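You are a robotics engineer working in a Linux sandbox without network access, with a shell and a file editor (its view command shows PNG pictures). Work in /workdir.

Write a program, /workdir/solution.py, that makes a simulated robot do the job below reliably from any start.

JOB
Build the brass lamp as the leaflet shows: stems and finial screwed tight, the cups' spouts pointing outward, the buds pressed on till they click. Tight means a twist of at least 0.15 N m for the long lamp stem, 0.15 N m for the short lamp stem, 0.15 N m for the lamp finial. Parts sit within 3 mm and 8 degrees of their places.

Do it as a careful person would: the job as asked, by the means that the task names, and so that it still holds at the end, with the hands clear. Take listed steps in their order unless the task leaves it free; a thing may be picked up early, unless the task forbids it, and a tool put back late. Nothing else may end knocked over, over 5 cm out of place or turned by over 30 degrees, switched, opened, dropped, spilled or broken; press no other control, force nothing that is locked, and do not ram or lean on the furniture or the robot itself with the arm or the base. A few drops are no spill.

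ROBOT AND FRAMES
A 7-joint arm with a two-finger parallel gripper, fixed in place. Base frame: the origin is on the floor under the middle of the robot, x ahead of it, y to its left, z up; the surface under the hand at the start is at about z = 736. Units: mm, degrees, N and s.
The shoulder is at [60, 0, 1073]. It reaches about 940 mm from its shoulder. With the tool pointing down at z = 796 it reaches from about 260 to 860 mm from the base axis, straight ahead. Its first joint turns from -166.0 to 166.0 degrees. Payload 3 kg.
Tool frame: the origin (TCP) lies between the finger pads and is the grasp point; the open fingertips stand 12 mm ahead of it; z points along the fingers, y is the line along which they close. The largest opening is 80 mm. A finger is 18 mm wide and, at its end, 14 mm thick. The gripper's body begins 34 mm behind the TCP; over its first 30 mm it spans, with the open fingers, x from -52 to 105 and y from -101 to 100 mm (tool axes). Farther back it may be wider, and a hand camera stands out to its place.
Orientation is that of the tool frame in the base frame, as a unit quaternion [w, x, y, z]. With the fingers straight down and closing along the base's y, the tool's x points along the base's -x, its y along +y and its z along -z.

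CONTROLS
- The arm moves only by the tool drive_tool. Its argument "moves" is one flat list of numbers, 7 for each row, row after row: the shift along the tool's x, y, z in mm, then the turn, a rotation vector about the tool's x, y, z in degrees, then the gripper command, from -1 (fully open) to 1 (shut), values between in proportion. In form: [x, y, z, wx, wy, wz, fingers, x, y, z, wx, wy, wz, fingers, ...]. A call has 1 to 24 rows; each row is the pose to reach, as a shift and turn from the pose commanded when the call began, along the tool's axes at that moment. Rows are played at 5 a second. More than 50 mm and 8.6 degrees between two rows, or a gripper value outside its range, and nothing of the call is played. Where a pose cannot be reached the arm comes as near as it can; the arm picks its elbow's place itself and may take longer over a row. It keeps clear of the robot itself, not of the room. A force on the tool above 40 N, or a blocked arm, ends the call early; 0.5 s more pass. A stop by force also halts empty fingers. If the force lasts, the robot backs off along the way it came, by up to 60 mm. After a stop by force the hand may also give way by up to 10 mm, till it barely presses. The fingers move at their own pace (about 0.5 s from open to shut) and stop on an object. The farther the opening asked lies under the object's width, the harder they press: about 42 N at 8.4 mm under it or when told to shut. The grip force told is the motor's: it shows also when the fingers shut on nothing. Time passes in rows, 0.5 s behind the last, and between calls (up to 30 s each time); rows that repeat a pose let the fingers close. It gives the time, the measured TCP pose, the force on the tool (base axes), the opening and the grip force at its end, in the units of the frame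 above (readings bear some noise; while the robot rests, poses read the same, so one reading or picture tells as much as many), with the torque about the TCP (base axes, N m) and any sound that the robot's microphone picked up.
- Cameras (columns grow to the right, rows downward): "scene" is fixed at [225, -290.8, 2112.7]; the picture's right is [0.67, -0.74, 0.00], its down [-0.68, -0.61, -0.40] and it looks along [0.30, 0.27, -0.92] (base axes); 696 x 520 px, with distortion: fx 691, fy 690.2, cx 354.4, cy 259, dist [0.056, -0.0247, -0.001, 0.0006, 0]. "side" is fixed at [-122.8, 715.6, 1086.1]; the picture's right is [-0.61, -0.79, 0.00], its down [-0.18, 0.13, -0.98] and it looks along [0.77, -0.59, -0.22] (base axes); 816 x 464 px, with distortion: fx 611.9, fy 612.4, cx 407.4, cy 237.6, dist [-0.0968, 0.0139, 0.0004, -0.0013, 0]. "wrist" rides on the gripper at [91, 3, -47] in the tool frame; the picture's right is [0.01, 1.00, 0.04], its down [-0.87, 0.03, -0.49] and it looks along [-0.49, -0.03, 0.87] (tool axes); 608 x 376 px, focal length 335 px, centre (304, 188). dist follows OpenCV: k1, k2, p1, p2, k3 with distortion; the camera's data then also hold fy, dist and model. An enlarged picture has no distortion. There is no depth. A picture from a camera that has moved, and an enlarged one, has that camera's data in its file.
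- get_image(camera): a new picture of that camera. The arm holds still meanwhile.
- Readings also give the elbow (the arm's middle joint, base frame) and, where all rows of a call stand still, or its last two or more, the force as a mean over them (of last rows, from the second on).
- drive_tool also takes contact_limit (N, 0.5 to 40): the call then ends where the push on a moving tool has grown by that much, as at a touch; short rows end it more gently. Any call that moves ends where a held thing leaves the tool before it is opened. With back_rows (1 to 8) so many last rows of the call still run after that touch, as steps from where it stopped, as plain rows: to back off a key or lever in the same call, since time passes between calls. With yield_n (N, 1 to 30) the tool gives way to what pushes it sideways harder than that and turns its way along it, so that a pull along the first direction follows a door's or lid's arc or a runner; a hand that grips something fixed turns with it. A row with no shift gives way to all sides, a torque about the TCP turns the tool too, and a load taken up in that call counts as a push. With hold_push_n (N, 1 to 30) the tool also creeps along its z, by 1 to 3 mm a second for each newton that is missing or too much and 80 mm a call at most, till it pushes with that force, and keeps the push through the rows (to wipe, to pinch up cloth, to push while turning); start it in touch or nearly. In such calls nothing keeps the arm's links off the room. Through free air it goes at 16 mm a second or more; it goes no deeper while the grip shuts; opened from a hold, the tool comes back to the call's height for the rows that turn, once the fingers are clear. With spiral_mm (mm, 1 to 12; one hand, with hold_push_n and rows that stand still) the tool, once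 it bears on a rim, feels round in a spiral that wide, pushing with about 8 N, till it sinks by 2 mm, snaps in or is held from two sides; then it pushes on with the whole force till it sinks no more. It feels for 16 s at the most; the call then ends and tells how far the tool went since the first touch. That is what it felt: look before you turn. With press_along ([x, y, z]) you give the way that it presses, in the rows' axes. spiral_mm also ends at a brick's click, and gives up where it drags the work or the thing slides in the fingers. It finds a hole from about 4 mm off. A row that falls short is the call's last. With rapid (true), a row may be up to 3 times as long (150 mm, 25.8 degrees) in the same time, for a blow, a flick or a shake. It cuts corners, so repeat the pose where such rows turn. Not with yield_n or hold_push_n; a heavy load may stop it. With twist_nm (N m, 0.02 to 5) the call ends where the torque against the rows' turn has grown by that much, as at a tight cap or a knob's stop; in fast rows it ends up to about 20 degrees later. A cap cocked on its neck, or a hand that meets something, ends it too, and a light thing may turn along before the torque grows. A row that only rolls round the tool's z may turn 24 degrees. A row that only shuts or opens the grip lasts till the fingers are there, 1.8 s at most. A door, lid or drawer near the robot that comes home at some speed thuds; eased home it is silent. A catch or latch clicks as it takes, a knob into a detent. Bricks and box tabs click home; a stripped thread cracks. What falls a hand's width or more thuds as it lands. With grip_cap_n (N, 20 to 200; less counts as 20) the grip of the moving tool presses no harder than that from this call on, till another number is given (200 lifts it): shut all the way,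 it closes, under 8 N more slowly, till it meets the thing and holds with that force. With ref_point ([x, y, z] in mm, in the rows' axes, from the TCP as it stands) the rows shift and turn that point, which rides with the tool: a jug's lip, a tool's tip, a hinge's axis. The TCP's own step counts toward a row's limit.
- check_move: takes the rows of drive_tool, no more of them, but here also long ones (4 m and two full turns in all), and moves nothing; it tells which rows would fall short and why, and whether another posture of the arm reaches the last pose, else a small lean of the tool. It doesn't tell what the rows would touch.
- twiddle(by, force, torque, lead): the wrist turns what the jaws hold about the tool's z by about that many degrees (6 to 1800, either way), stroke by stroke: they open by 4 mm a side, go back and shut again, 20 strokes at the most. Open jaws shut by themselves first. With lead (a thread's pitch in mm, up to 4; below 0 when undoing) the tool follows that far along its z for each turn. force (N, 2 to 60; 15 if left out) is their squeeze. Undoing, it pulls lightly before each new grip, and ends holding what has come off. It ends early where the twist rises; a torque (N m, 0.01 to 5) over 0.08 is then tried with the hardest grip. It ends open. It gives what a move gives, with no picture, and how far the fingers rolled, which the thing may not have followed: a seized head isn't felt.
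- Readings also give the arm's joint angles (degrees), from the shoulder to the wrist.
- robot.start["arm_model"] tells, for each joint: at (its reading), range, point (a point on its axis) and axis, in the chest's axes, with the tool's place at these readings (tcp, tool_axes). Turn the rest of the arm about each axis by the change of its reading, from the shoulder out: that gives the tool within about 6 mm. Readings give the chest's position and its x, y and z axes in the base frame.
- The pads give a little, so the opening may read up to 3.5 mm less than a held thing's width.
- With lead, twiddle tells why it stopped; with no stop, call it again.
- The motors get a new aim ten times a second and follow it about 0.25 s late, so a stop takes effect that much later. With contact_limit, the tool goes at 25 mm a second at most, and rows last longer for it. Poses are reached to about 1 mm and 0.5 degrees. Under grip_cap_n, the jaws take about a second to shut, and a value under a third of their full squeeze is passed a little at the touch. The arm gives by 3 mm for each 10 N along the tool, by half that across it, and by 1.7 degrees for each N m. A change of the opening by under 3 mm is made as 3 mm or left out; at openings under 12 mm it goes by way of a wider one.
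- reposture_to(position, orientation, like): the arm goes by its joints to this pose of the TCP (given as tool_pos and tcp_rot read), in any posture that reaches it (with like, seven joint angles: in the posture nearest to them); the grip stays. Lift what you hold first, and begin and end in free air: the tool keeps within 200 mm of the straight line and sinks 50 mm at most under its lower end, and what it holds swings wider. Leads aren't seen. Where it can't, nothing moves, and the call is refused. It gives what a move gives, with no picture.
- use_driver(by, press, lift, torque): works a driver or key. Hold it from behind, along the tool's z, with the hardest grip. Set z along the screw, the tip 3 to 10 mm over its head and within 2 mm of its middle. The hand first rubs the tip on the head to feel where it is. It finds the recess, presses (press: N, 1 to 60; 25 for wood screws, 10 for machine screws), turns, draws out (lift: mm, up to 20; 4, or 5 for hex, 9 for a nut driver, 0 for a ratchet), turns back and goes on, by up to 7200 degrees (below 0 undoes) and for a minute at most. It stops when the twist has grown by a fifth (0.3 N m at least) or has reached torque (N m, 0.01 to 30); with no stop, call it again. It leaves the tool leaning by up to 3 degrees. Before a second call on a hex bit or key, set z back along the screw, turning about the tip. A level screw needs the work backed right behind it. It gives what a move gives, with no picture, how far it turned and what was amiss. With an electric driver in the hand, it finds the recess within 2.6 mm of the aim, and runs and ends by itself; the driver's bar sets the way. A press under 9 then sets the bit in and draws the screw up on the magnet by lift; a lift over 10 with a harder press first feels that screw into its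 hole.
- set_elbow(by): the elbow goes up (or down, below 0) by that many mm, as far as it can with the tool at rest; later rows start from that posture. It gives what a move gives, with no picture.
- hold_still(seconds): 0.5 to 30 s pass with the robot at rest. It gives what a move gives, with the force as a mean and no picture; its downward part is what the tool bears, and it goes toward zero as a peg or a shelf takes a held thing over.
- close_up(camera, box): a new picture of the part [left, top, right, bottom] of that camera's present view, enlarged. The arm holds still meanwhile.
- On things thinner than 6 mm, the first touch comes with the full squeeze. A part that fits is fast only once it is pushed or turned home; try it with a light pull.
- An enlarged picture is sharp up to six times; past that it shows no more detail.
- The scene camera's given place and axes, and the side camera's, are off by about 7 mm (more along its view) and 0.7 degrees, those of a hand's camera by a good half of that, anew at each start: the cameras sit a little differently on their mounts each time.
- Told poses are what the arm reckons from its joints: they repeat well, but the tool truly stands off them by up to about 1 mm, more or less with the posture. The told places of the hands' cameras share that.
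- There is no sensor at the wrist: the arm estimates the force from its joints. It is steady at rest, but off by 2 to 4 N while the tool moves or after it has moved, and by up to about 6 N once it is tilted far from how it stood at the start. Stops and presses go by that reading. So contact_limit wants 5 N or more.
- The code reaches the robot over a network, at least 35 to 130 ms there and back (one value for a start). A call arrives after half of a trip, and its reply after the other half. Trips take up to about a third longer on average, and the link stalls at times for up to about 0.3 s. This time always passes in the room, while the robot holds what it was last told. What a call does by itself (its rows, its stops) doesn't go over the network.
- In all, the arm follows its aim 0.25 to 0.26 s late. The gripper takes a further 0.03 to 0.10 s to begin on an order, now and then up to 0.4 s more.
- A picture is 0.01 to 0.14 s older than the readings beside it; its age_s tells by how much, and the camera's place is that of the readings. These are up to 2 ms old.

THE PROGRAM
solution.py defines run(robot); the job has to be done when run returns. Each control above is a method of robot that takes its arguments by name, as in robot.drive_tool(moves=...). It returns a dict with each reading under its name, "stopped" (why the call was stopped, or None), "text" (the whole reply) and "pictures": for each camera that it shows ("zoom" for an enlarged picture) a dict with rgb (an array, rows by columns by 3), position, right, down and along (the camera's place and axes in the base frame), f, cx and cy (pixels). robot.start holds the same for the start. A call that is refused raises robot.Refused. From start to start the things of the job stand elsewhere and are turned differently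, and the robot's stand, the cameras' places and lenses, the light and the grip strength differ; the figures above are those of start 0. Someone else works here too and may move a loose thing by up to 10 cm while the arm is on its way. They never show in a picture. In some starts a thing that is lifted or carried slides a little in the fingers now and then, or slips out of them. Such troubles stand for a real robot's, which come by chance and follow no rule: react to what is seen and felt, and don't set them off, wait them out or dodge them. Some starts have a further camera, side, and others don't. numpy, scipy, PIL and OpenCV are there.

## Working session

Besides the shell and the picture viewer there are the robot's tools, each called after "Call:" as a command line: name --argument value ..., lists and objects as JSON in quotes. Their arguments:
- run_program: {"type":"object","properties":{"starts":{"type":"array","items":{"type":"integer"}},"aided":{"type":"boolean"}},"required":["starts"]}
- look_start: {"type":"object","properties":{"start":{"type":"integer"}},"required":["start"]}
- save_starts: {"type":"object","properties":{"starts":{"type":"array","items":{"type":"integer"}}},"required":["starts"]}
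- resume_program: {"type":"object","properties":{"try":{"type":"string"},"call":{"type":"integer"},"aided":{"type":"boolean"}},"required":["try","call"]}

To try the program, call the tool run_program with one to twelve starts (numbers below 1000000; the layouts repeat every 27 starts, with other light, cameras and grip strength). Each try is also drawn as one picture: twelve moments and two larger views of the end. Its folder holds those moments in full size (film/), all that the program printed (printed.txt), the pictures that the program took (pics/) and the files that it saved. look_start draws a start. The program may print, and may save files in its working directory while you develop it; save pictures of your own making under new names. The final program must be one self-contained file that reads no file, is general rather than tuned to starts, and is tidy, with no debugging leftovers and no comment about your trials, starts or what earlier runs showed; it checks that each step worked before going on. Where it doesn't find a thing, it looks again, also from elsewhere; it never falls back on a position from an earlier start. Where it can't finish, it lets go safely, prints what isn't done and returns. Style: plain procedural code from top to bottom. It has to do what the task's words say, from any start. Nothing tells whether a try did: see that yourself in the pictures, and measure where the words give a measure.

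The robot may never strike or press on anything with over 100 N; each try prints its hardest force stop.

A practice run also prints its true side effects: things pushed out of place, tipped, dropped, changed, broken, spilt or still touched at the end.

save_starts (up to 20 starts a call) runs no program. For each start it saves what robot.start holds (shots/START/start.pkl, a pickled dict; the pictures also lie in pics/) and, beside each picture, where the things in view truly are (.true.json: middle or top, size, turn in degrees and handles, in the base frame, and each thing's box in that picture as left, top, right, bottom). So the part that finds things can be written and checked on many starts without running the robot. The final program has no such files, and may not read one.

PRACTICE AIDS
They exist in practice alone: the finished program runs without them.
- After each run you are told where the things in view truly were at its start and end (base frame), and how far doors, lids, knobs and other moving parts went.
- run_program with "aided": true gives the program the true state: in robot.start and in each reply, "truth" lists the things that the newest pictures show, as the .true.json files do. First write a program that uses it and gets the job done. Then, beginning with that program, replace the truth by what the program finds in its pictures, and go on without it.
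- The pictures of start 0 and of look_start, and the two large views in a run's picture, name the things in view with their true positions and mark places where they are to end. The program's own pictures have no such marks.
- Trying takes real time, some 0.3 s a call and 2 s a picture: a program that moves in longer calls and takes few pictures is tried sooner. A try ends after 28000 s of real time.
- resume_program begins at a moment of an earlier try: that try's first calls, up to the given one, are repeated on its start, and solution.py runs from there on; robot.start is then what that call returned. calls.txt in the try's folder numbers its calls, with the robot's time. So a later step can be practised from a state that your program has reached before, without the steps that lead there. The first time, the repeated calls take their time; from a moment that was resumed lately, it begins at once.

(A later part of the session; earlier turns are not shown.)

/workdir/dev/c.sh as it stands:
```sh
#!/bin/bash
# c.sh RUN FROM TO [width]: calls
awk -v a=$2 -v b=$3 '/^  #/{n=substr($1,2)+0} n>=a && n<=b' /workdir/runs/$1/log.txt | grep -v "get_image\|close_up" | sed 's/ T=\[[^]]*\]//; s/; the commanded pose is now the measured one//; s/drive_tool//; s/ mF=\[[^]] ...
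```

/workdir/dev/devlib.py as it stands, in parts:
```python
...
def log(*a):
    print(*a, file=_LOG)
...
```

```bash
cd /workdir && python3 dev/seq.py 020_start120 020_start121 020_start122 020_start128 020_start131; for s in 120 121 122; do echo == $s; grep -v "^  #\|TWIST cup" runs/020_start$s/log.txt | tail -32 | cut -c1-190; done
```

```text
020_start120 | 70 dish ON | 97 short | 123 finial/88 r2 L44 | 149 long/90 r1 L28 | 178 long ON4.6 scr1444 | 214 branch L20 ON | 243 short ON5.1 scr1460 | 277 cup ON | 298 cup ON | 321 cup ON | 342 cup ON | 367 cup ON | 398 bud ON | 420 bud ON | 442 bud ON | 465 bud/90 r2 L15 down(-3) | 495 bud/122 r2 L47 | 525 bud/122 r2 L4 | 551 bud/90 r1 L48 | 575 bud ON | 599 bud/90 r2 | 625 bud/90 r1 L43 down(2) | 654 bud/122 r2 L4 | 680 bud/90 r1 L48 | 706 bud ON | 739 bowl L30 <<745 arm fell short of a pose >> | 817 bowl ON | 844 finial/89 r1 L43 | 870 finial ON7.4 scr2161 t-8.3
020_start121 | 66 dish ON | 93 bud/90 r1 L32 | 122 finial/90 r2 L33 | 146 bud/90 r1 L32 | 170 bud | 194 long/91 r1 L49 | 220 long ON6.5 scr1444 | 252 branch ON30.3 sp0.1 | 282 short ON5.7 scr1466 | 310 cup ON | 331 cup ON | 354 cup ON | 376 cup ON | 398 cup ON | 426 bud ON | 448 bud ON | 469 bud ON | 491 bud ON | 514 bud/90 r2 | 541 bud/90 r1 L43 | 566 bud ON6.1 sp2.2 | 600 bowl r1 L44 | 627 bowl ON | 654 finial ON7.3 !thud#668 scr100 scr100 scr100 scr100 scr100 scr100
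020_start122 | 64 dish ON | 91 bud/90 r2 L15 | 119 bud | 145 finial/90 r1 L28 | 172 long/90 r1 L28 | 201 long ON4.6 scr1445 | 235 branch L20 ON | 262 short/92 r2 L2 | 289 short/92 r1 L30 | 313 short ON9.0 sp5.0 scr1445 | 342 cup ON | 363 cup ON | 386 cup ON | 410 cup r1 | 441 cup ON | 472 cup/12 r1 L8 | 500 cup ON | 531 bud ON | 552 bud ON | 574 bud ON | 596 bud/90 r1 L32 | 622 bud ON | 653 bud/90 r2 | 678 bud/90 r1 L48 | 703 bud ON2.9 | 734 bowl r1 L44 | 761 bowl ON | 788 finial ON7.5 scr2161 t-9.8
020_start128 <<109 hand finds no free way >> <<182 hand finds no free way >> <<265 hand finds no free way >> | 319 dish ON | 348 bud/90 r2 | 374 bud/90 r2 | 400 bud | 424 finial/90 r2 L15 | 449 long/90 r1 L49 | 475 long ON4.0 scr1435 | 507 branch L20 ON | 537 short ON4.7 scr1450 | 567 cup ON | 588 cup ON15.9 sp-1.0 | 612 cup ON | 636 cup ON | 660 cup ON t-6.1 | 704 bud ON | 726 bud/90 r1 L48 | 751 bud ON | 774 bud/90 r1 L48 | 799 bud ON3.5 sp3.5 sp1.9 | 825 bud/90 r1 L32 | 851 bud/90 r1 L32 | 877 bud/90 r1 L32 | 901 bud ON | 922 bud/90 r2 | 946 bud/90 r1 L43 | 974 bud ON | 1005 bowl/19 r1 L32 | 1033 bowl ON | 1060 finial/91 r1 L29 | 1086 finial ON7.5 scr2160 t-4.9
020_start131 <<38 views of foot disagree >> | 110 dish ON <<139 fingers met something on their way to fi>> | 186 finial/88 r2 L16 | 211 short down <<237 long stem isn't where it was >> | 291 long/90 r1 L33 | 317 long ON5.5 scr1624 | 348 branch ON | 375 short ON5.1 scr1445 | 405 cup ON | 426 cup | 458 cup | 488 cup | 516 cup | 544 cup ON | 565 cup ON | 586 cup ON | 609 cup ON | 637 bud ON | 659 bud ON | 681 bud/90 r1 L32 | 707 bud/90 r1 L32 | 731 bud ON | 755 bud/90 r2 | 779 bud/90 r1 L43 | 805 bud ON | 826 bud/90 r2 | 850 bud/90 r1 L32 | 874 bud ON | 906 bowl L20 ON | 933 finial/90 r1 L43 | 958 finial ON8.4 scr2160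 t-5.3
== 120
CHECKPOINT 811 built 14 cpu 84
PICK bowl [ 21.16 503.25 730.81] tilt 0 score 0.97 {'p': array([ 21.16, 503.25, 751.31]), 'width': 22, 'regrasps': 0, 'cost': -36.118673700638894, 'jaws': 34} 6.037091338839673e-06
HOLD bowl [-0.2  -0.01 -0.05] [-0.  0.  0.] 0.71 -> 0.73 taken
HOLD bowl [-0.22 -0.16 -0.16] [-0.76  0.51 -0.7 ] 0.71 -> 0.79 
HOLD bowl [-0.22 -0.16 -0.16] [-0.76  0.51 -0.7 ] 0.71 -> 0.79 
LAMP [326.2  626.18 730.77] [-0.57  0.26  0.13] turn -0.2 score 0.91
LAMP [326.16 626.22 730.63] [-0.04  0.04 -0.15] turn 0.0 score 0.91
SLIP ON bowl 0.1 [-0.23 -0.05 -0.14]
CHECKPOINT 832 built 15 cpu 84
LAMP [326.58 626.07 730.56] [ 0.42 -0.15 -0.06] turn 0.1 score 0.87
   TWIST bowl [-0.51  0.58 -0.14] 0.0 score 0.87 yaw -31.8
CHECKPOINT 838 built 15 cpu 86
PICK finial [245.63 366.5  744.28] tilt 89 score 0.97 {'p': array([233.71, 391.77, 753.41]), 'width': 26.6, 'regrasps': 1, 'cost': 100.0789583129527, 'jaws': 38.6} 43.21425249267628
HOLD finial [-0.11 -0.01 -0.77] [-0. -0.  0.] 0.65 -> 0.74 taken
HOLD finial [ 0.7  -0.07 -1.1 ] [ 0.01 -2.4   0.07] 0.65 -> 0.78 
HOLD finial [-1.39 -0.07  0.04] [ 0.01 -2.57  0.12] 0.65 -> 0.91 taken
SET DOWN finial {'p': array([ 37.27, 519.51, 762.18]), 'width': 27.9, 'spot': array([ 33.49, 519.51, 730.97]), 'regrasps': 0, 'cost': 59.13048591073617, 'jaws': 39.9} lean 37.0 tilt 7.313763
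   touch [ 0.03  0.49 -0.48]
CHECKPOINT 864 built 15 cpu 88
PICK finial [ 33.97 519.22 730.32] tilt 0 score 0.96 {'p': array([ 33.97, 519.22, 757.32]), 'width': 26.6, 'regrasps': 0, 'cost': -38.38012049231232, 'jaws': 38.6} 7.871404079651256e-06
HOLD finial [-0.13 -0.05 -0.06] [-0.  0. -0.] 0.74 -> 0.74 taken
HOLD finial [-2.17 -0.08  0.61] [-0.13  4.31  3.8 ] 0.74 -> 0.77 
HOLD finial [-2.17 -0.08  0.61] [-0.13  4.31  3.8 ] 0.74 -> 0.77 
LAMP [325.93 625.95 730.83] [-0.66 -0.12  0.26] turn -0.1 score 0.80
LAMP [326.31 626.24 730.68] [ 0.38  0.29 -0.15] turn 0.2 score 0.86
SLIP ON finial 7.4 [-0.36  0.26 -7.4 ]
SCREW 1020.0 957.1 None
SCREW 1900.0 954.3 None
SCREW 2161.0 953.9 the twist at the wrist rose to the torque asked for
CHECKPOINT 887 built 16 cpu 89
LAMP [326.66 626.03 730.52] [ 0.35 -0.21 -0.16] turn -4.7 score 0.82
   TWIST bowl [-0.5   0.48 -0.55] -8.3 score 0.93 yaw 27.2
== 121
HOLD bowl [-0.31  0.04 -1.03] [-0.39  1.19 -2.05] 0.74 -> 0.97 
HOLD bowl [-0.31  0.04 -1.03] [-0.39  1.19 -2.05] 0.74 -> 0.97 
SET DOWN bowl {'p': array([572.22, 101.17, 763.83]), 'width': 22.8, 'spot': array([570.3 , 100.48, 739.79]), 'regrasps': 0, 'cost': 16.698657489408323, 'jaws': 34.8} lean 44.0 tilt 0.2606714
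   touch [-0.52  0.53  0.07]
CHECKPOINT 621 built 14 cpu 57
PICK bowl [569.9  101.05 740.03] tilt 0 score 0.96 {'p': array([569.9 , 101.05, 760.53]), 'width': 22, 'regrasps': 0, 'cost': -38.75113700872786, 'jaws': 34} 9.155702343832672e-06
HOLD bowl [-0.29  0.38  0.37] [-0.  0. -0.] 0.71 -> 0.77 taken
HOLD bowl [-0.33  0.27  0.73] [-0.51  1.15 -0.33] 0.71 -> 0.79 
HOLD bowl [-0.33  0.27  0.73] [-0.51  1.15 -0.33] 0.71 -> 0.79 
LAMP [565.28 390.21 740.01] [-0.39  0.29  0.1 ] turn 0.0 score 0.90
LAMP [565.14 390.18 740.16] [-0.14 -0.03  0.15] turn -0.0 score 0.92
SLIP ON bowl -0.1 [-0.21 -0.02  0.11]
CHECKPOINT 642 built 15 cpu 58
LAMP [565.57 389.95 739.96] [ 0.43 -0.23 -0.21] turn 0.1 score 0.86
   TWIST bowl [-0.54 -0.16 -0.33] 0.5 score 0.94 yaw -128.3
CHECKPOINT 648 built 15 cpu 59
PICK finial [393.24 220.86 739.57] tilt 0 score 0.98 {'p': array([393.24, 220.86, 766.57]), 'width': 26.6, 'regrasps': 0, 'cost': -27.19540764817031, 'jaws': 38.6} 3.7215130532786134e-06
HOLD finial [-0.07  0.25 -0.76] [-0.  0. -0.] 0.69 -> 0.81 taken
HOLD finial [-0.78  0.26 -0.49] [-0.03  1.55 -3.14] 0.69 -> 0.82 
HOLD finial [-0.78  0.26 -0.49] [-0.03  1.55 -3.14] 0.69 -> 0.82 
LAMP [565.24 390.   739.91] [-0.33  0.05 -0.05] turn 0.0 score 0.89
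LAMP [565.3  389.94 740.15] [ 0.06 -0.06  0.25] turn 0.0 score 0.90
SLIP ON finial 7.3 [ 0.69  0.63 -7.28]
SCREW 100.0 971.9 the grip shut on nothing
SCREW 100.0 971.9 the jaws are shut, and hold nothing
SCREW 100.0 971.9 the jaws are shut, and hold nothing
SCREW 100.0 971.9 the jaws are shut, and hold nothing
SCREW 100.0 971.9 the jaws are shut, and hold nothing
SCREW 100.0 971.9 the jaws are shut, and hold nothing
CHECKPOINT 674 built 16 cpu 60
LAMP [565.78 389.97 740.09] [ 0.48  0.04 -0.07] turn -0.2 score 0.84
   TWIST bowl [-1.43 -0.27 -0.24] 0.9 score 0.94 yaw -128.0
== 122
CHECKPOINT 728 built 14 cpu 78
PICK bowl [602.58 701.62 748.4 ] tilt 0 score 0.95 {'p': array([600.87, 700.86, 771.78]), 'width': 22, 'regrasps': 1, 'cost': 83.69459174061102, 'jaws': 34} 44.00000513608987
HOLD bowl [-0.34  0.34  0.71] [-0.  0. -0.] 0.83 -> 0.93 taken
HOLD bowl [-0.74  0.2   0.83] [-0.37  4.9  -0.55] 0.83 -> 0.93 
HOLD bowl [-0.74  0.2   0.83] [-0.37  4.9  -0.55] 0.83 -> 0.93 
SET DOWN bowl {'p': array([-68.66, 459.13, 763.24]), 'width': 22.9, 'spot': array([-66.95, 457.69, 739.92]), 'regrasps': 0, 'cost': 18.44733534604984, 'jaws': 34.9} lean 44.0 tilt 0.11393075
   touch [-0.04 -0.03  0.46]
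CHECKPOINT 755 built 14 cpu 81
PICK bowl [-66.16 457.67 739.87] tilt 0 score 0.95 {'p': array([-66.16, 457.67, 760.37]), 'width': 22, 'regrasps': 0, 'cost': -34.03743776362439, 'jaws': 34} 4.094554554967544e-06
HOLD bowl [-0.24  0.21 -0.12] [-0.  0.  0.] 0.78 -> 0.82 taken
HOLD bowl [-0.32 -0.02  0.08] [-0.37  1.15  1.54] 0.78 -> 0.85 
HOLD bowl [-0.32 -0.02  0.08] [-0.37  1.15  1.54] 0.78 -> 0.85 
LAMP [210.14 625.82 740.03] [-0.06 -0.09 -0.04] turn -0.1 score 0.93
LAMP [210.23 625.83 740.12] [0.08 0.01 0.09] turn 0.0 score 0.93
SLIP ON bowl -0.4 [0.04 0.44 0.43]
CHECKPOINT 776 built 15 cpu 82
LAMP [210.2  625.77 739.99] [-0.03 -0.06 -0.13] turn -0.0 score 0.91
   TWIST bowl [-0.22 -0.3  -0.34] -1.9 score 0.96 yaw -99.1
CHECKPOINT 782 built 15 cpu 83
PICK finial [240.59 389.08 739.59] tilt 0 score 0.92 {'p': array([240.59, 389.08, 766.59]), 'width': 26.6, 'regrasps': 0, 'cost': -30.14199322659107, 'jaws': 38.6} 4.597711779297242e-06
HOLD finial [-0.07 -0.17 -0.05] [-0.  0.  0.] 0.79 -> 0.81 taken
HOLD finial [-0.27 -0.21  0.03] [-0.16  0.41 -5.33] 0.79 -> 0.81 
HOLD finial [-0.27 -0.21  0.03] [-0.16  0.41 -5.33] 0.79 -> 0.81 
LAMP [210.3  625.64 739.91] [ 0.1  -0.13 -0.08] turn 0.1 score 0.93
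LAMP [210.25 625.67 739.96] [-0.05  0.03  0.05] turn 0.0 score 0.93
SLIP ON finial 7.5 [ 0.58 -0.72 -7.48]
SCREW 1010.0 965.8 None
SCREW 1900.0 962.5 None
SCREW 2161.0 962.0 the twist at the wrist rose to the torque asked for
CHECKPOINT 805 built 16 cpu 84
LAMP [210.1  626.11 740.02] [-0.15  0.44  0.06] turn -3.3 score 0.85
   TWIST bowl [-0.05 -0.31 -0.37] -9.8 score 0.96 yaw -38.2
```

```bash
cd /workdir && dev/c.sh 020_start121 660 672 330; echo; dev/c.sh 020_start122 797 805 330; dev/c.sh 020_start120 880 887 330; for d in runs/01[57]_* runs/020_*; do echo -n "$d: "; grep "LAMP\|TWIST bowl\|SCREW" $d/log.txt | awk '/TWIST bowl/{n++} n>=1' | grep -v "None" | sed 's/.*\] turn \([^ ]*\).*/L\1/; s/.*\] \([^ ]*\) score.*/B\1/; s/SCREW \([^ ]*\).*/S\1/' | tr '\n' ' ' | cut -c1-150; echo; done
```

```text
HOLD finial [-0.07  0.25 -0.76] [-0.  0. -0.] 0.69 -> 0.81 taken
HOLD finial [-0.78  0.26 -0.49] [-0.03  1.55 -3.14] 0.69 -> 0.82 
HOLD finial [-0.78  0.26 -0.49] [-0.03  1.55 -3.14] 0.69 -> 0.82 
  #661  n=1 to=[0.1,0.0,-0.1,0.0,0.1,0.1,1.0] -> t=1171.4 p=[565.7,390.3,1049.4] F=[-0.2,-1.0,-1.4] op=25.7 gf=42.5 q=[27,16,11,99,-3,63,1]
LAMP [565.24 390.   739.91] [-0.33  0.05 -0.05] turn 0.0 score 0.89
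  #663  n=2 to=[0.3,-0.0,25.8,-0.0,0.0,-0.0,1.0] -> t=1172.5 p=[564.5,390.1,1022.9] F=[1.5,-0.8,-0.5] op=25.7 gf=42.0 q=[27,18,11,101,-3,60,1]
  #664  contact_limit=7 n=8 to=[-0.1,-0.3,37.9,0.0,0.0,-0.1,1.0] -> t=1174.7 p=[565.4,390.4,985.7] F=[1.3,-0.3,0.1] op=25.7 gf=42.2 q=[27,20,10,104,-4,55,1]
LAMP [565.3  389.94 740.15] [ 0.06 -0.06  0.25] turn 0.0 score 0.90
  #666  contact_limit=7 n=3 to=[0.2,-0.3,8.9,0.0,0.0,-0.1,1.0] -> t=1176.2 p=[565.3,389.5,975.9] F=[0.2,0.1,-0.3] op=25.7 gf=42.1 q=[27,21,10,104,-4,54,1]
  #667  contact_limit=7 n=10 to=[-0.0,0.0,18.8,0.0,0.1,0.1,1.0] -> stopped=stopped in row 6: TOUCH the tool got t=1177.9 p=[564.4,389.7,969.8] F=[-1.8,-1.0,-3.3] op=25.7 gf=42.5 q=[27,21,10,105,-4,53,1]
SLIP ON finial 7.3 [ 0.69  0.63 -7.28]
  #668 twiddle by=1800 lead=1.25 torque=0.25 -> stopped=the grip shut on nothing t=1199.6 p=[567.9,390.8,971.9] F=[0.3,-0.2,0.1] op=0.0 gf=0.1 q=[16,23,23,103,-11,55,-74] heard=thud,thud fingers rolled=100.0 strokes=2
SCREW 100.0 971.9 the grip shut on nothing
  #669 twiddle by=1800 lead=1.25 torque=0.25 -> stopped=the jaws are shut,and hold nothing t=1201.7 p=[567.9,390.8,971.9] F=[0.4,-0.2,0.1] op=0.0 gf=0.0 q=[16,23,23,103,-11,55,-74] fingers rolled=0.0 strokes=0
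SCREW 100.0 971.9 the jaws are shut, and hold nothing
  #670 twiddle by=1800 lead=1.25 torque=0.25 -> stopped=the jaws are shut,and hold nothing t=1203.8 p=[567.9,390.8,971.9] F=[0.3,-0.3,0.2] op=0.0 gf=0.0 q=[16,23,23,103,-11,55,-74] fingers rolled=0.0 strokes=0
SCREW 100.0 971.9 the jaws are shut, and hold nothing
  #671 twiddle by=1800 lead=1.25 torque=0.25 -> stopped=the jaws are shut,and hold nothing t=1205.8 p=[567.9,390.8,971.9] F=[0.4,-0.2,0.1] op=0.0 gf=0.0 q=[16,23,23,103,-11,55,-74] fingers rolled=0.0 strokes=0
SCREW 100.0 971.9 the jaws are shut, and hold nothing
  #672 twiddle by=1800 lead=1.25 torque=0.25 -> stopped=the jaws are shut,and hold nothing t=1207.9 p=[567.9,390.8,971.9] F=[0.4,-0.2,0.1] op=0.0 gf=0.1 q=[16,23,23,103,-11,55,-74] fingers rolled=0.0 strokes=0
SCREW 100.0 971.9 the jaws are shut, and hold nothing

  #797  n=2 to=[0.2,0.0,25.1,-0.0,0.0,-0.1,1.0] -> t=1350.6 p=[210.3,626.3,1024.0] F=[0.6,0.5,0.3] op=25.7 gf=32.3 q=[71,19,6,100,-2,61,0]
  #798  contact_limit=7 n=8 to=[0.2,0.0,38.1,-0.1,0.0,-0.1,1.0] -> t=1352.8 p=[210.2,626.0,986.0] F=[0.8,0.6,-0.4] op=25.7 gf=31.9 q=[71,21,6,102,-3,56,1]
LAMP [210.25 625.67 739.96] [-0.05  0.03  0.05] turn 0.0 score 0.93
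  #800  contact_limit=7 n=3 to=[0.1,0.1,9.0,-0.1,-0.1,-0.1,1.0] -> t=1354.1 p=[209.2,625.4,977.0] F=[0.4,1.2,0.1] op=25.7 gf=32.6 q=[70,21,6,103,-2,55,0]
  #801  contact_limit=7 n=10 to=[-0.2,-0.3,19.1,0.1,-0.0,0.1,1.0] -> stopped=stopped in row 5: TOUCH the tool got t=1355.7 p=[210.7,625.0,970.3] F=[-0.3,0.9,1.5] op=25.7 gf=32.3 q=[70,22,6,103,-2,54,0]
SLIP ON finial 7.5 [ 0.58 -0.72 -7.48]
  #802 twiddle by=1800 lead=1.25 torque=0.25 -> t=1416.7 p=[210.8,625.1,965.8] F=[-0.5,1.1,-0.3] op=40.8 gf=0.0 q=[68,22,9,103,-5,53,113] fingers rolled=1010.0 strokes=7
SCREW 1010.0 965.8 None
  #803 twiddle by=1800 lead=1.25 torque=0.25 -> t=1476.3 p=[210.8,625.0,962.5] F=[-0.3,2.2,0.5] op=40.1 gf=0.0 q=[64,23,13,103,-7,54,104] fingers rolled=890.0 strokes=6
SCREW 1900.0 962.5 None
  #804 twiddle by=1800 lead=1.25 torque=0.25 -> stopped=the twist at the wrist rose to the torque asked for t=1510.1 p=[210.9,624.9,962.0] F=[-0.6,2.1,0.4] op=40.9 gf=0.1 q=[46,27,34,102,-18,56,-26] fingers rolled=261.0 strokes=4
SCREW 2161.0 962.0 the twist at the wrist rose to the torque asked for
  #805  n=4 to=[1.3,0.5,-70.0,0.0,0.0,0.0,-0.0] -> t=1511.4 p=[210.7,624.8,1031.7] F=[-0.4,1.6,-0.5] op=40.9 gf=0.1 q=[44,22,36,98,-15,64,-28]
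CHECKPOINT 805 built 16 cpu 84
  #880  contact_limit=7 n=8 to=[0.0,-0.0,38.1,-0.0,0.1,-0.0,1.0] -> t=1499.2 p=[326.0,626.0,976.8] F=[1.6,0.3,-4.6] op=26.4 gf=38.6 q=[75,28,-10,93,5,58,0]
LAMP [326.31 626.24 730.68] [ 0.38  0.29 -0.15] turn 0.2 score 0.86
  #882  contact_limit=7 n=3 to=[-0.2,-0.2,9.1,-0.0,0.1,-0.2,1.0] -> t=1500.7 p=[325.7,626.4,967.7] F=[2.3,-1.5,-3.1] op=26.4 gf=38.3 q=[75,28,-9,93,5,57,0]
  #883  contact_limit=7 n=10 to=[0.2,-0.2,19.0,-0.0,0.1,-0.1,1.0] -> stopped=stopped in row 7: TOUCH the tool got t=1502.7 p=[325.9,626.1,961.1] F=[0.0,1.0,-0.8] op=26.1 gf=38.0 q=[75,29,-9,94,5,56,0]
SLIP ON finial 7.4 [-0.36  0.26 -7.4 ]
  #884 twiddle by=1800 lead=1.25 torque=0.25 -> t=1564.2 p=[326.0,626.9,957.1] F=[1.1,-1.4,-0.9] op=41.1 gf=0.1 q=[68,29,-1,94,1,56,118] fingers rolled=1020.0 strokes=7
SCREW 1020.0 957.1 None
  #885 twiddle by=1800 lead=1.25 torque=0.25 -> t=1623.5 p=[326.5,626.5,954.3] F=[-0.9,-0.2,-1.2] op=41.1 gf=0.0 q=[62,30,5,93,-3,57,101] fingers rolled=880.0 strokes=6
SCREW 1900.0 954.3 None
  #886 twiddle by=1800 lead=1.25 torque=0.25 -> stopped=the twist at the wrist rose to the torque asked for t=1657.8 p=[326.1,627.5,953.9] F=[0.9,-1.6,-2.2] op=41.0 gf=0.0 q=[44,33,27,92,-17,59,-22] fingers rolled=261.0 strokes=4
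SCREW 2161.0 953.9 the twist at the wrist rose to the torque asked for
  #887  n=4 to=[0.9,0.9,-70.0,0.0,0.0,0.0,-0.0] -> t=1659.3 p=[326.3,626.5,1023.5] F=[0.1,0.9,-1.2] op=41.0 gf=0.1 q=[43,29,29,88,-14,67,-24]
CHECKPOINT 887 built 16 cpu 89
runs/015_start100: 
runs/015_start101: B0.6 L0.1 L0.0 S2186.0 L-0.4 B-3.0 

runs/015_start102: B1.3 L-0.0 L0.1 L-0.0 L-0.0 L-0.0 L-0.0 L-0.0 L0.0 L-0.0 L-0.0 

runs/015_start103: B0.2 L0.1 L0.1 L0.0 L0.1 L0.0 L0.0 L0.1 L0.1 L0.0 L0.1 L0.0 

runs/015_start104: B-0.2 L-0.1 L-0.0 L-0.0 L-0.1 L-0.0 S2186.0 L-1.0 B-3.9 

runs/015_start105: B-0.2 L-0.1 L0.0 S2280.0 L0.0 B-1.3 

runs/015_start106: B0.2 L0.0 L0.0 L0.0 L0.0 L0.0 L0.0 L0.0 L0.0 L0.0 L0.0 

runs/015_start107: 
runs/017_start108: 
runs/017_start109: B-3.3 L-0.0 L0.0 B0.0 L0.0 L0.0 S2176.0 S2176.0 L-0.7 B-4.7 

runs/017_start110: 
runs/017_start111: 
runs/017_start112: B0.7 L0.0 L-0.1 S2161.0 S2162.0 L-1.6 B-5.5 

runs/017_start113: B-1.2 L-0.1 L0.0 S2167.0 S2168.0 L-0.0 B-6.4 

runs/017_start114: 
runs/017_start115: B-0.3 L0.0 L-0.0 S2161.0 S2163.0 L-0.7 B-4.9 

runs/017_start116: B-0.5 L0.1 L0.0 S2215.0 S2215.0 L-0.9 B-5.3 

runs/017_start117: 
runs/017_start118: B1.6 L0.1 L-0.1 S2294.0 S2316.0 S2317.0 L-3.5 B-6.4 

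runs/017_start119: B3.2 L0.1 L-0.2 B0.1 L0.1 L0.1 S2165.0 S2167.0 L-4.7 B-4.2 

runs/020_start120: B0.0 L-0.1 L0.2 S2161.0 L-4.7 B-8.3 

runs/020_start121: B0.5 L0.0 L0.0 S100.0 S100.0 S100.0 S100.0 S100.0 S100.0 L-0.2 B0.9 

runs/020_start122: B-1.9 L0.1 L0.0 S2161.0 L-3.3 B-9.8 

runs/020_start123: B0.1 L0.1 L-0.0 S2177.0 L-2.5 B-4.4 

runs/020_start124: B-0.4 L0.1 L-0.0 S2165.0 L-1.9 B-6.4 

runs/020_start125: B0.1 L-0.1 L0.1 S2167.0 L-1.6 B-4.3 

runs/020_start126: B1.7 L-0.2 L0.0 S2254.0 L-1.2 B-4.5 

runs/020_start127: B-0.1 L0.1 L-0.1 S2181.0 L-1.9 B-5.0 

runs/020_start128: B-0.0 L0.1 L-0.0 S2160.0 L-4.5 B-4.9 

runs/020_start129: B0.4 L-0.1 L0.1 S2151.0 L-4.8 B-6.2 

runs/020_start130: B0.6 L0.1 L-0.0 S2289.0 L-0.1 B-4.9 

runs/020_start131: B-0.8 L-0.0 L0.1 S2160.0 L-3.5 B-5.3 
```

View /workdir/runs/020_start121/film.png

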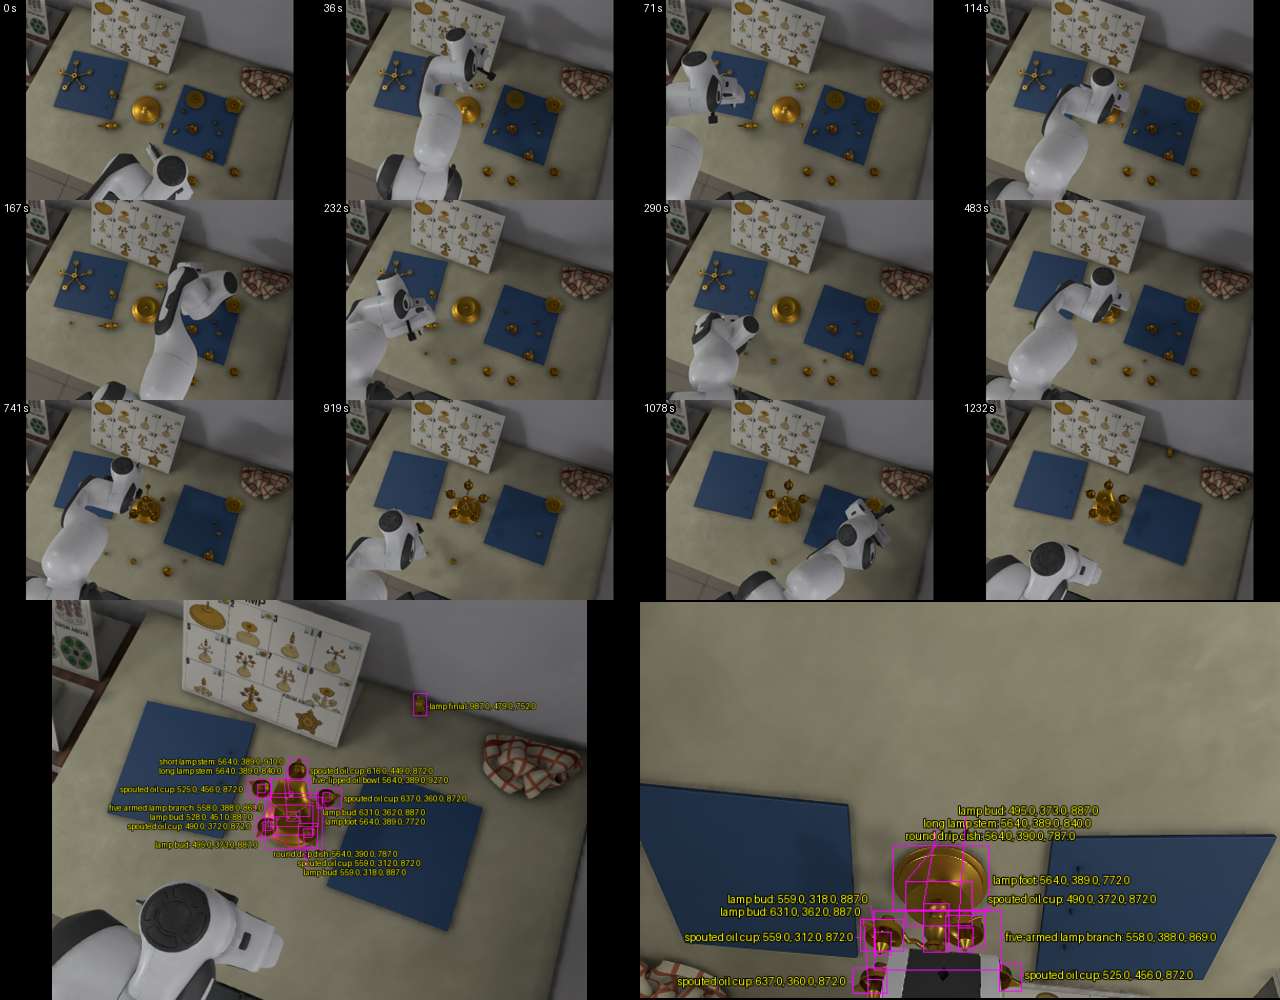

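```bash
cd /workdir && cat > dev/thr.py <<'E'
import re,glob,sys
rows=[]
for f in sorted(sum([glob.glob(f'runs/{p}*/log.txt') for p in sys.argv[1:]],[])):
    L=open(f).read().split('\n')
    for i,l in enumerate(L):
        m=re.match(r'SLIP ON (long stem|short stem|finial) (.*)',l)
        if not m: continue
        F=re.search(r' F=(\S+)',L[i-1])[1]; T=re.search(r' T=(\S+)',L[i-1])[1]; F0=re.search(r' F=(\S+)',L[i-2]); op=re.search(r' op=(\S+)',L[i-1])[1]
        sp=[]; tot=None; first=None
        for k in L[i+1:i+25]:
            if k.startswith('SPIRAL'): sp.append(k.split('[')[0].split()[-1])
            if k.startswith('SCREW'):
                first=first or k.split()[1]
                if 'None' not in k: tot=float(k.split()[1]); break
        H=[k for k in L[max(0,i-22):i] if k.startswith('HOLD')]
        rows.append((m[1][:5],tot or 0,f[5:17],m[2],F0 and F0[1],F,op,sp,first,re.findall(r'\[.*?\]',H[1]) if len(H)>1 else ''))
for r in sorted(rows,key=lambda r:(r[0]=='finia',r[1])): print(*r)
E
python3 dev/thr.py 015 017 020 | awk '{if (($1!="finia" && $2>1462) || $1=="finia" || NR%6==0) print}' | cut -c1-200
```

```text
short 1440.0 017_start112 4.9 [-0.53 -0.24 -4.86] [1.4,-0.2,-1.9] [1.9,1.6,-3.1] 23.0 [] 1020.0 ['[ 0.11 -0.04  0.41]', '[-0.09 -0.17  1.43]']
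short 1444.0 015_start101 5.2 [-0.18  0.37 -5.21] [0.9,-1.3,2.4] [-0.7,-2.6,2.7] 23.0 [] 1030.0 ['[ 0.42 -0.17  0.41]', '[ 0.12 -0.59 -1.26]']
long  1444.0 017_start119 4.7 [ 0.34  0.22 -4.74] [0.1,0.4,-0.5] [0.5,0.4,-1.8] 25.3 [] 1030.0 ['[-0.39  0.44  0.79]', '[-0.3   0.38  2.22]']
short 1445.0 017_start108 5.4 [-0.18 -0.35 -5.39] [-1.5,0.0,-0.8] [-1.0,-0.8,1.3] 23.2 [] 1030.0 ['[0.16 0.24 0.5 ]', '[ 0.03 -0.36  0.94]']
long  1445.0 020_start122 4.6 [-0.1  -0.74 -4.6 ] [-0.5,0.5,-0.8] [-1.4,0.4,-0.5] 25.4 [] 1030.0 ['[-0.53 -0.24  0.38]', '[ 0.48  0.64 -4.74]']
short 1450.0 020_start128 4.7 [-0.72  0.21 -4.67] [0.6,0.1,-1.9] [-0.3,0.6,0.7] 22.9 [] 1030.0 ['[-0.01  0.06  0.54]', '[-0.01  0.    6.45]']
long  1459.0 017_start113 4.7 [-0.43  0.37 -4.67] [0.3,0.8,-2.3] [0.4,-0.1,-2.3] 25.0 [] 1030.0 ['[-1.1   0.43  0.7 ]', '[0.45 1.28 5.87]']
short 1466.0 015_start102 4.6 [-0.15  0.54 -4.56] [-0.7,-0.5,-0.2] [0.0,-1.3,-1.6] 23.4 [] 1000.0 ['[ 0.08 -0.19  0.43]', '[ 0.09 -0.14 -4.97]']
long  1466.0 015_start103 5.5 [-0.45 -0.06 -5.48] [0.7,-0.4,-1.6] [0.1,-0.6,-1.4] 25.0 [] 1030.0 ['[-0.71 -0.61  0.34]', '[-0.58  0.77  8.57]']
short 1466.0 015_start105 4.5 [-0.6   0.37 -4.46] [-1.5,0.6,-2.0] [2.4,2.3,-2.7] 23.5 [] 1000.0 ['[-0.3   0.37  0.77]', '[ 0.02  0.36 -0.07]']
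short 1466.0 017_start111 4.1 [-0.32  0.12 -4.13] [0.3,-0.4,-1.3] [0.4,-1.3,-1.2] 23.5 [] 1010.0 ['[-0.35  0.13  0.86]', '[ 0.15  0.54 -0.04]']
short 1466.0 017_start113 4.6 [-0.61  0.15 -4.64] [-1.1,1.3,-0.9] [-1.4,0.9,1.8] 23.5 [] 1000.0 ['[-1.36  0.24  1.16]', '[0.09 2.01 1.46]']
short 1466.0 017_start115 4.7 [-0.46  0.58 -4.66] [-0.2,1.1,-3.5] [0.8,1.6,0.0] 23.3 [] 1000.0 ['[-0.47  0.56  1.51]', '[0.14 0.74 1.34]']
short 1466.0 020_start121 5.7 [ 0.63  0.25 -5.68] [1.3,-1.6,-0.1] [0.5,-0.4,0.8] 23.2 [] 1030.0 ['[-0.07 -0.15  0.6 ]', '[-0.06  0.07  2.21]']
short 1466.0 020_start127 5.2 [-0.36 -0.26 -5.23] [-1.3,1.0,-0.3] [-1.0,0.0,0.4] 23.5 [] 1000.0 ['[-0.35  0.14  0.18]', '[ 0.04  0.46 -0.79]']
short 1466.0 020_start129 5.6 [ 0.16  0.05 -5.58] [-0.5,1.4,-0.1] [-0.2,2.3,-1.7] 23.3 [] 1000.0 ['[-1.03 -0.22  0.02]', '[-0.22  1.43  2.93]']
short 1466.0 020_start130 4.9 [ 0.43 -0.15 -4.87] [-1.1,-0.2,-1.9] [-2.5,0.5,-3.0] 23.1 [] 1000.0 ['[-0.02  0.12  0.48]', '[-0.13 -0.03  1.  ]']
long  1488.0 020_start127 5.6 [ 0.11 -0.16 -5.63] [0.5,0.5,-2.7] [0.3,0.5,-1.9] 25.5 [] 1040.0 ['[-0.59 -0.32 -0.09]', '[-0.01  0.56  3.59]']
short 1496.0 020_start124 5.1 [ 0.09 -0.34 -5.13] [-1.9,-1.3,0.0] [-1.4,-1.9,-0.5] 23.4 [] 1010.0 ['[-1.25 -0.44  0.57]', '[-0.29  1.9   3.3 ]']
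long  1504.0 015_start106 5.0 [ 0.19  0.46 -5.04] [-0.7,1.0,-1.9] [0.4,-0.4,-3.5] 25.3 [] 1040.0 ['[-0.35  0.14 -0.2 ]', '[-0.42  0.34  0.47]']
long  1548.0 020_start126 4.4 [-0.08  0.32 -4.4 ] [0.5,0.3,-1.7] [1.1,-0.5,-3.0] 24.8 [] 1040.0 ['[-0.61  0.47  0.77]', '[-0.42  0.68  6.96]']
long  1583.0 020_start124 4.9 [ 0.34 -0.2  -4.91] [0.2,-0.5,-1.0] [-1.1,-2.2,-0.3] 25.5 [] 1030.0 ['[-0.46 -0.36  0.31]', '[ 0.04  0.41 -1.17]']
long  1624.0 020_start131 5.5 [ 0.25 -0.29 -5.48] [-0.5,-1.4,-2.7] [-2.5,-1.2,-2.7] 24.8 [] 1020.0 ['[-0.83  0.31  0.1 ]', '[-0.01  0.85 -0.64]']
long  1630.0 017_start111 4.9 [-0.45 -0.07 -4.89] [-0.8,0.7,-2.9] [-1.0,1.3,-2.5] 24.9 [] 1030.0 ['[-0.02  0.02  1.73]', '[ 0.13 -0.22 -8.87]']
long  1919.0 015_start107 5.7 [-0.22  0.39 -5.73] [1.9,-0.4,-2.5] [1.8,0.2,-3.8] 25.1 [] 1010.0 ['[-0.34  0.26 -0.33]', '[-0.25  0.33  1.06]']
finia 0 015_start102 7.7 [ 0.53  1.26 -7.71] [-1.4,0.5,0.4] [-2.1,0.7,0.8] 25.8 ['7.6', '7.6'] None ['[-0.56  0.22 -0.25]', '[-0.12  1.07  2.46]']
finia 0 015_start104 7.8 [ 0.06 -0.44 -7.77] [1.6,-1.2,-1.2] [1.9,-1.5,0.4] 25.5 ['7.8', '7.7'] None ['[-1.55 -0.13  0.22]', '[-0.12  3.13  4.15]']
finia 100.0 020_start121 7.3 [ 0.69  0.63 -7.28] [0.2,0.1,-0.3] [-1.8,-1.0,-3.3] 25.7 [] 100.0 ['[-0.78  0.26 -0.49]', '[-0.03  1.55 -3.14]']
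finia 2151.0 020_start129 10.8 [ -0.21  -0.41 -10.75] [0.7,2.4,0.3] [0.8,2.7,0.8] 25.5 ['8.4'] 990.0 ['[-2.43 -0.26 -0.43]', '[0.24 4.76 6.92]']
finia 2160.0 020_start128 7.5 [-0.53 -0.22 -7.46] [1.4,0.6,0.2] [0.3,-0.1,0.9] 26.1 [] 1010.0 ['[-0.47  0.12  0.6 ]', '[-0.08  0.95  3.71]']
finia 2160.0 020_start131 8.4 [ 0.43 -0.54 -8.37] [-0.8,-3.4,-1.7] [-1.2,-2.4,0.2] 26.1 [] 1020.0 ['[-1.01  0.37 -0.63]', '[-0.06  1.95  8.98]']
finia 2161.0 017_start112 7.9 [-0.78 -0.32 -7.93] [0.6,-0.5,-0.7] [0.4,0.1,0.6] 25.7 [] 1010.0 ['[-0.56  0.01 -0.52]', '[-0.15  1.09 -1.55]']
finia 2161.0 017_start115 7.6 [-0.29 -0.03 -7.58] [-1.1,0.0,-1.5] [-0.9,0.8,-1.2] 25.7 [] 1000.0 ['[-0.13  0.11  0.14]', '[-0.09  0.26  3.05]']
finia 2161.0 020_start120 7.4 [-0.36  0.26 -7.4 ] [2.3,-1.5,-3.1] [0.0,1.0,-0.8] 26.1 [] 1020.0 ['[-2.17 -0.08  0.61]', '[-0.13  4.31  3.8 ]']
finia 2161.0 020_start122 7.5 [ 0.58 -0.72 -7.48] [0.4,1.2,0.1] [-0.3,0.9,1.5] 25.7 [] 1010.0 ['[-0.27 -0.21  0.03]', '[-0.16  0.41 -5.33]']
finia 2165.0 017_start119 7.7 [-0.42 -0.19 -7.69] [-1.7,0.5,-0.8] [-1.9,0.4,0.5] 25.8 [] 1030.0 ['[ 0.19  0.33 -0.02]', '[-0.14 -0.67 -2.68]']
finia 2165.0 020_start124 7.0 [ 0.15 -0.25 -7.02] [-0.3,-0.7,0.9] [-3.2,-1.8,1.6] 26.2 [] 1000.0 ['[-0.5  -0.16  0.52]', '[-0.17  1.07  0.32]']
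finia 2167.0 017_start113 7.2 [-0.59  0.3  -7.2 ] [0.3,0.2,-0.4] [-0.4,1.4,-0.3] 26.2 [] 990.0 ['[-0.84  0.34  0.37]', '[0.45 1.5  7.  ]']
finia 2167.0 020_start125 7.3 [-1.04  0.09 -7.3 ] [0.0,-1.3,0.8] [0.5,0.1,1.2] 25.8 [] 1000.0 ['[ 0.2  -0.21 -0.22]', '[-0.09 -0.38 -8.32]']
finia 2176.0 017_start109 7.2 [ 0.28 -0.53 -7.17] [1.2,0.7,1.1] [-0.6,-0.7,0.4] 26.4 [] 1000.0 ['[-0.47 -0.48  0.38]', '[-0.19  0.99  9.73]']
finia 2177.0 020_start123 7.7 [-0.47 -0.21 -7.7 ] [-1.5,2.7,0.3] [-1.9,2.8,2.5] 26.2 [] 990.0 ['[-0.31  0.14  0.75]', '[-0.07  0.5  -0.56]']
finia 2181.0 020_start127 8.2 [ 0.31 -0.26 -8.17] [0.1,-0.5,-2.1] [0.4,0.4,0.5] 26.4 [] 1000.0 ['[-0.39  0.11 -0.35]', '[0.13 0.65 1.28]']
finia 2186.0 015_start101 7.2 [ 0.2   0.42 -7.18] [-0.2,-1.2,0.5] [-0.8,-1.2,1.5] 26.4 [] 1010.0 ['[0.12 0.06 0.09]', '[ 0.04 -0.22 -0.7 ]']
finia 2186.0 015_start104 7.5 [-0.03 -0.12 -7.48] [1.8,-1.4,-0.2] [0.7,-2.3,1.8] 26.2 [] 1010.0 ['[-0.76  0.34  0.71]', '[-0.09  1.58  2.21]']
finia 2215.0 017_start116 8.6 [ 0.4   0.97 -8.62] [-1.7,-0.5,-1.6] [-3.9,-0.8,-0.1] 25.8 ['8.5', '8.9'] 1000.0 ['[-0.55  0.04 -1.04]', '[ 0.06  1.08 -0.98]']
finia 2254.0 020_start126 8.8 [-0.34 -0.07 -8.8 ] [0.3,0.0,-0.7] [2.2,-0.5,-0.8] 26.7 [] 990.0 ['[-0.88  0.25  0.21]', '[-0.01  1.71  4.17]']
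finia 2280.0 015_start105 7.4 [-0.13  0.01 -7.45] [-1.0,-0.6,-0.7] [-1.2,0.7,0.4] 26.5 [] 1000.0 ['[-0.4   0.24 -0.12]', '[ 0.11  0.66 -0.24]']
finia 2289.0 020_start130 8.7 [ 0.22 -0.23 -8.73] [0.7,-0.3,-3.4] [0.6,-0.7,-1.9] 25.7 [] 1020.0 ['[0.48 0.1  0.51]', '[-0.11 -1.03 -3.36]']
finia 2294.0 017_start118 8.4 [ 0.35 -0.16 -8.43] [0.2,0.6,-1.8] [-1.4,0.6,-1.4] 25.9 [] 1030.0 ['[-0.94 -0.03 -0.27]', '[-0.09  1.75 -0.24]']
```

```bash
cd /workdir && for s in 102 104; do n=$(grep -n "SLIP ON finial" runs/015_start$s/log.txt | head -1 | cut -d: -f1); sed -n "$((n-2)),$((n+10))p" runs/015_start$s/log.txt | cut -c1-300; echo; done
```

```text
  #765 drive_tool contact_limit=7 n=3 to=[-0.4,-0.4,9.0,-0.1,-0.0,-0.1,1.0] -> t=1266.3 p=[535.3,183.7,975.0] F=[-1.4,0.5,0.4] T=[-0.05,0.08,0.17] op=26.1 gf=39.1 q=[34,0,-13,132,0,46,-3] hardest press of base,trunk or arm so far=39 N stops so far=2
  #766 drive_tool contact_limit=7 n=10 to=[-0.0,-0.1,19.0,-0.0,-0.0,0.1,1.0] -> stopped=stopped in row 5: TOUCH the tool got t=1267.9 p=[534.5,184.4,968.6] F=[-2.1,0.7,0.8] T=[0.06,0.06,0.19] op=25.8 gf=39.0 q=[34,1,-13,133,0,45,-3] hardest press of base,trunk or arm so far=39 N stops so far=2
SLIP ON finial 7.7 [ 0.53  1.26 -7.71]
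  #767 drive_tool hold_push_n=9 spiral_mm=3 press_along=[0.0010931702837546303,0.004334709955144046,0.9999900075842437] n=5 to=[0.0,0.0,0.0,0.0,0.0,0.0,1.0] -> t=1285.1 p=[534.4,184.5,968.5] F=[-0.7,0.1,5.1] mF=[-0.86,0.21,6.64] T=[0.17,-0.03,-0.03] op=25.8 gf=39.1 q=[33,1,-12,133,0,45,-2] the tool 
SPIRAL finial 7.6 [ 0.61  1.4  -7.61]
  #768 drive_tool hold_push_n=9 spiral_mm=5 press_along=[0.0019594774459942795,0.00040430484585377377,0.999997998490862] n=5 to=[0.0,0.0,0.0,0.0,0.0,0.0,1.0] -> stopped=stopped in row 5: it sank and bears again,or is held from two sides; the commanded pose is now the measured one t=1291.1 p=[534.4,1
SPIRAL finial 7.6 [ 0.68  1.04 -7.62]
MISHAP the finial didn't go on ['mount', 'slip_on']
  #769 drive_tool contact_limit=7 n=15 to=[-1.0,0.1,-70.0,0.0,0.0,0.0,1.0] -> stopped=stopped in row 2: TOUCH the tool got t=1292.2 p=[534.4,184.3,968.5] F=[1.5,4.3,-2.9] T=[0.0,-0.09,-0.01] op=25.8 gf=38.7 q=[33,1,-11,134,0,44,-2] hardest press of base,trunk or arm so far=39 N stops so far=2
  #770 drive_tool n=17 to=[10.7,-34.0,-168.2,-16.9,20.9,80.8,1.0] -> stopped=stopped in row 3: the force on the tool passed its limit at 42 N (the readings are from after the stop); the commanded pose is now the measured one t=1293.2 p=[532.3,181.2,981.5] F=[1.4,0.2,-4.4] T=[-0.02,0.13,-0.04] op=25.
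MISHAP a move was cut short: stopped in row 3: the force on the tool passed its limit at 42 N (the readings are from after the stop); the commanded pose is now the measured one ['recover', 'relocate_lamp', 'look_from_above', 'go_and_look', 'travel', 'play']
  #771 drive_tool contact_limit=7 n=15 to=[-0.8,0.3,-70.0,0.0,0.0,0.0,1.0] -> stopped=stopped in row 2: TOUCH the tool got t=1294.3 p=[532.3,181.2,981.5] F=[0.9,-0.4,-3.3] T=[0.04,0.1,-0.03] op=25.2 gf=39.0 q=[32,0,-11,133,0,46,-2] hardest press of base,trunk or arm so far=39 N stops so far=3,the ha
  #772 drive_tool n=17 to=[8.5,-31.5,-155.2,-17.0,20.5,80.6,1.0] -> stopped=stopped in row 3: the held thing left the tool; the commanded pose is now the measured one t=1295.4 p=[532.1,181.4,1040.5] F=[-0.7,-0.6,-1.1] T=[0.11,0.14,0.02] op=0.0 gf=29.2 q=[32,-5,-11,129,-1,55,-1] hardest press of base

  #769 drive_tool contact_limit=7 n=3 to=[0.0,0.1,9.3,-0.0,-0.0,0.0,1.0] -> t=1281.4 p=[495.2,443.6,983.8] F=[1.6,-1.2,-1.2] T=[0.15,0.21,0.13] op=25.5 gf=35.9 q=[39,17,6,108,-2,54,1]
  #770 drive_tool contact_limit=7 n=10 to=[0.2,0.2,19.0,-0.0,-0.0,0.0,1.0] -> stopped=stopped in row 5: TOUCH the tool got t=1283.0 p=[494.8,443.2,977.6] F=[1.9,-1.5,0.4] T=[0.32,0.19,0.18] op=25.5 gf=35.7 q=[39,18,6,108,-2,53,1]
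SLIP ON finial 7.8 [ 0.06 -0.44 -7.77]
  #771 drive_tool hold_push_n=9 spiral_mm=3 press_along=[0.0,-0.0,0.9999999999999999] n=5 to=[0.0,0.0,0.0,0.0,0.0,0.0,1.0] -> stopped=stopped in row 5: it sank and bears again,or is held from two sides; the commanded pose is now the measured one t=1288.7 p=[494.7,443.0,977.6] F=[4.5,4.7,-3.0] mF=[2.
SPIRAL finial 7.8 [ 0.18 -0.5  -7.78]
  #772 drive_tool hold_push_n=9 spiral_mm=5 press_along=[0.011550868014934537,-0.0015998432153648944,0.9999320066633471] n=5 to=[0.0,0.0,0.0,0.0,0.0,0.0,1.0] -> stopped=stopped in row 5: it sank and bears again,or is held from two sides; the commanded pose is now the measured one t=1295.8 p=[494.8,4
SPIRAL finial 7.7 [-0.02 -0.48 -7.68]
MISHAP the finial didn't go on ['mount', 'slip_on']
  #773 drive_tool contact_limit=7 n=15 to=[-1.4,0.3,-70.0,0.0,0.0,0.0,1.0] -> stopped=stopped in row 2: TOUCH the tool got t=1296.9 p=[494.9,442.7,977.9] F=[0.4,-0.3,-1.2] T=[0.14,0.09,-0.16] op=25.5 gf=36.2 q=[39,17,6,109,-2,51,1]
  #774 drive_tool n=17 to=[-11.6,-33.1,-165.5,-15.9,21.0,79.2,1.0] -> t=1300.9 p=[525.2,424.1,1143.4] F=[1.5,-1.5,-0.1] T=[0.33,0.24,0.06] op=25.5 gf=36.3 q=[34,17,1,84,22,86,66]
  #775 get_image camera=wrist -> 
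  #776 drive_tool n=15 to=[40.8,-41.2,19.3,22.1,-14.1,-77.1,1.0] -> t=1304.6 p=[464.8,415.6,1142.3] F=[2.5,-2.1,-1.0] mF=[2.57,-2.27,-1.11] T=[0.37,0.19,0.06] op=25.5 gf=36.2 q=[37,8,9,95,-1,83,1]
  #777 get_image camera=wrist -> 
```

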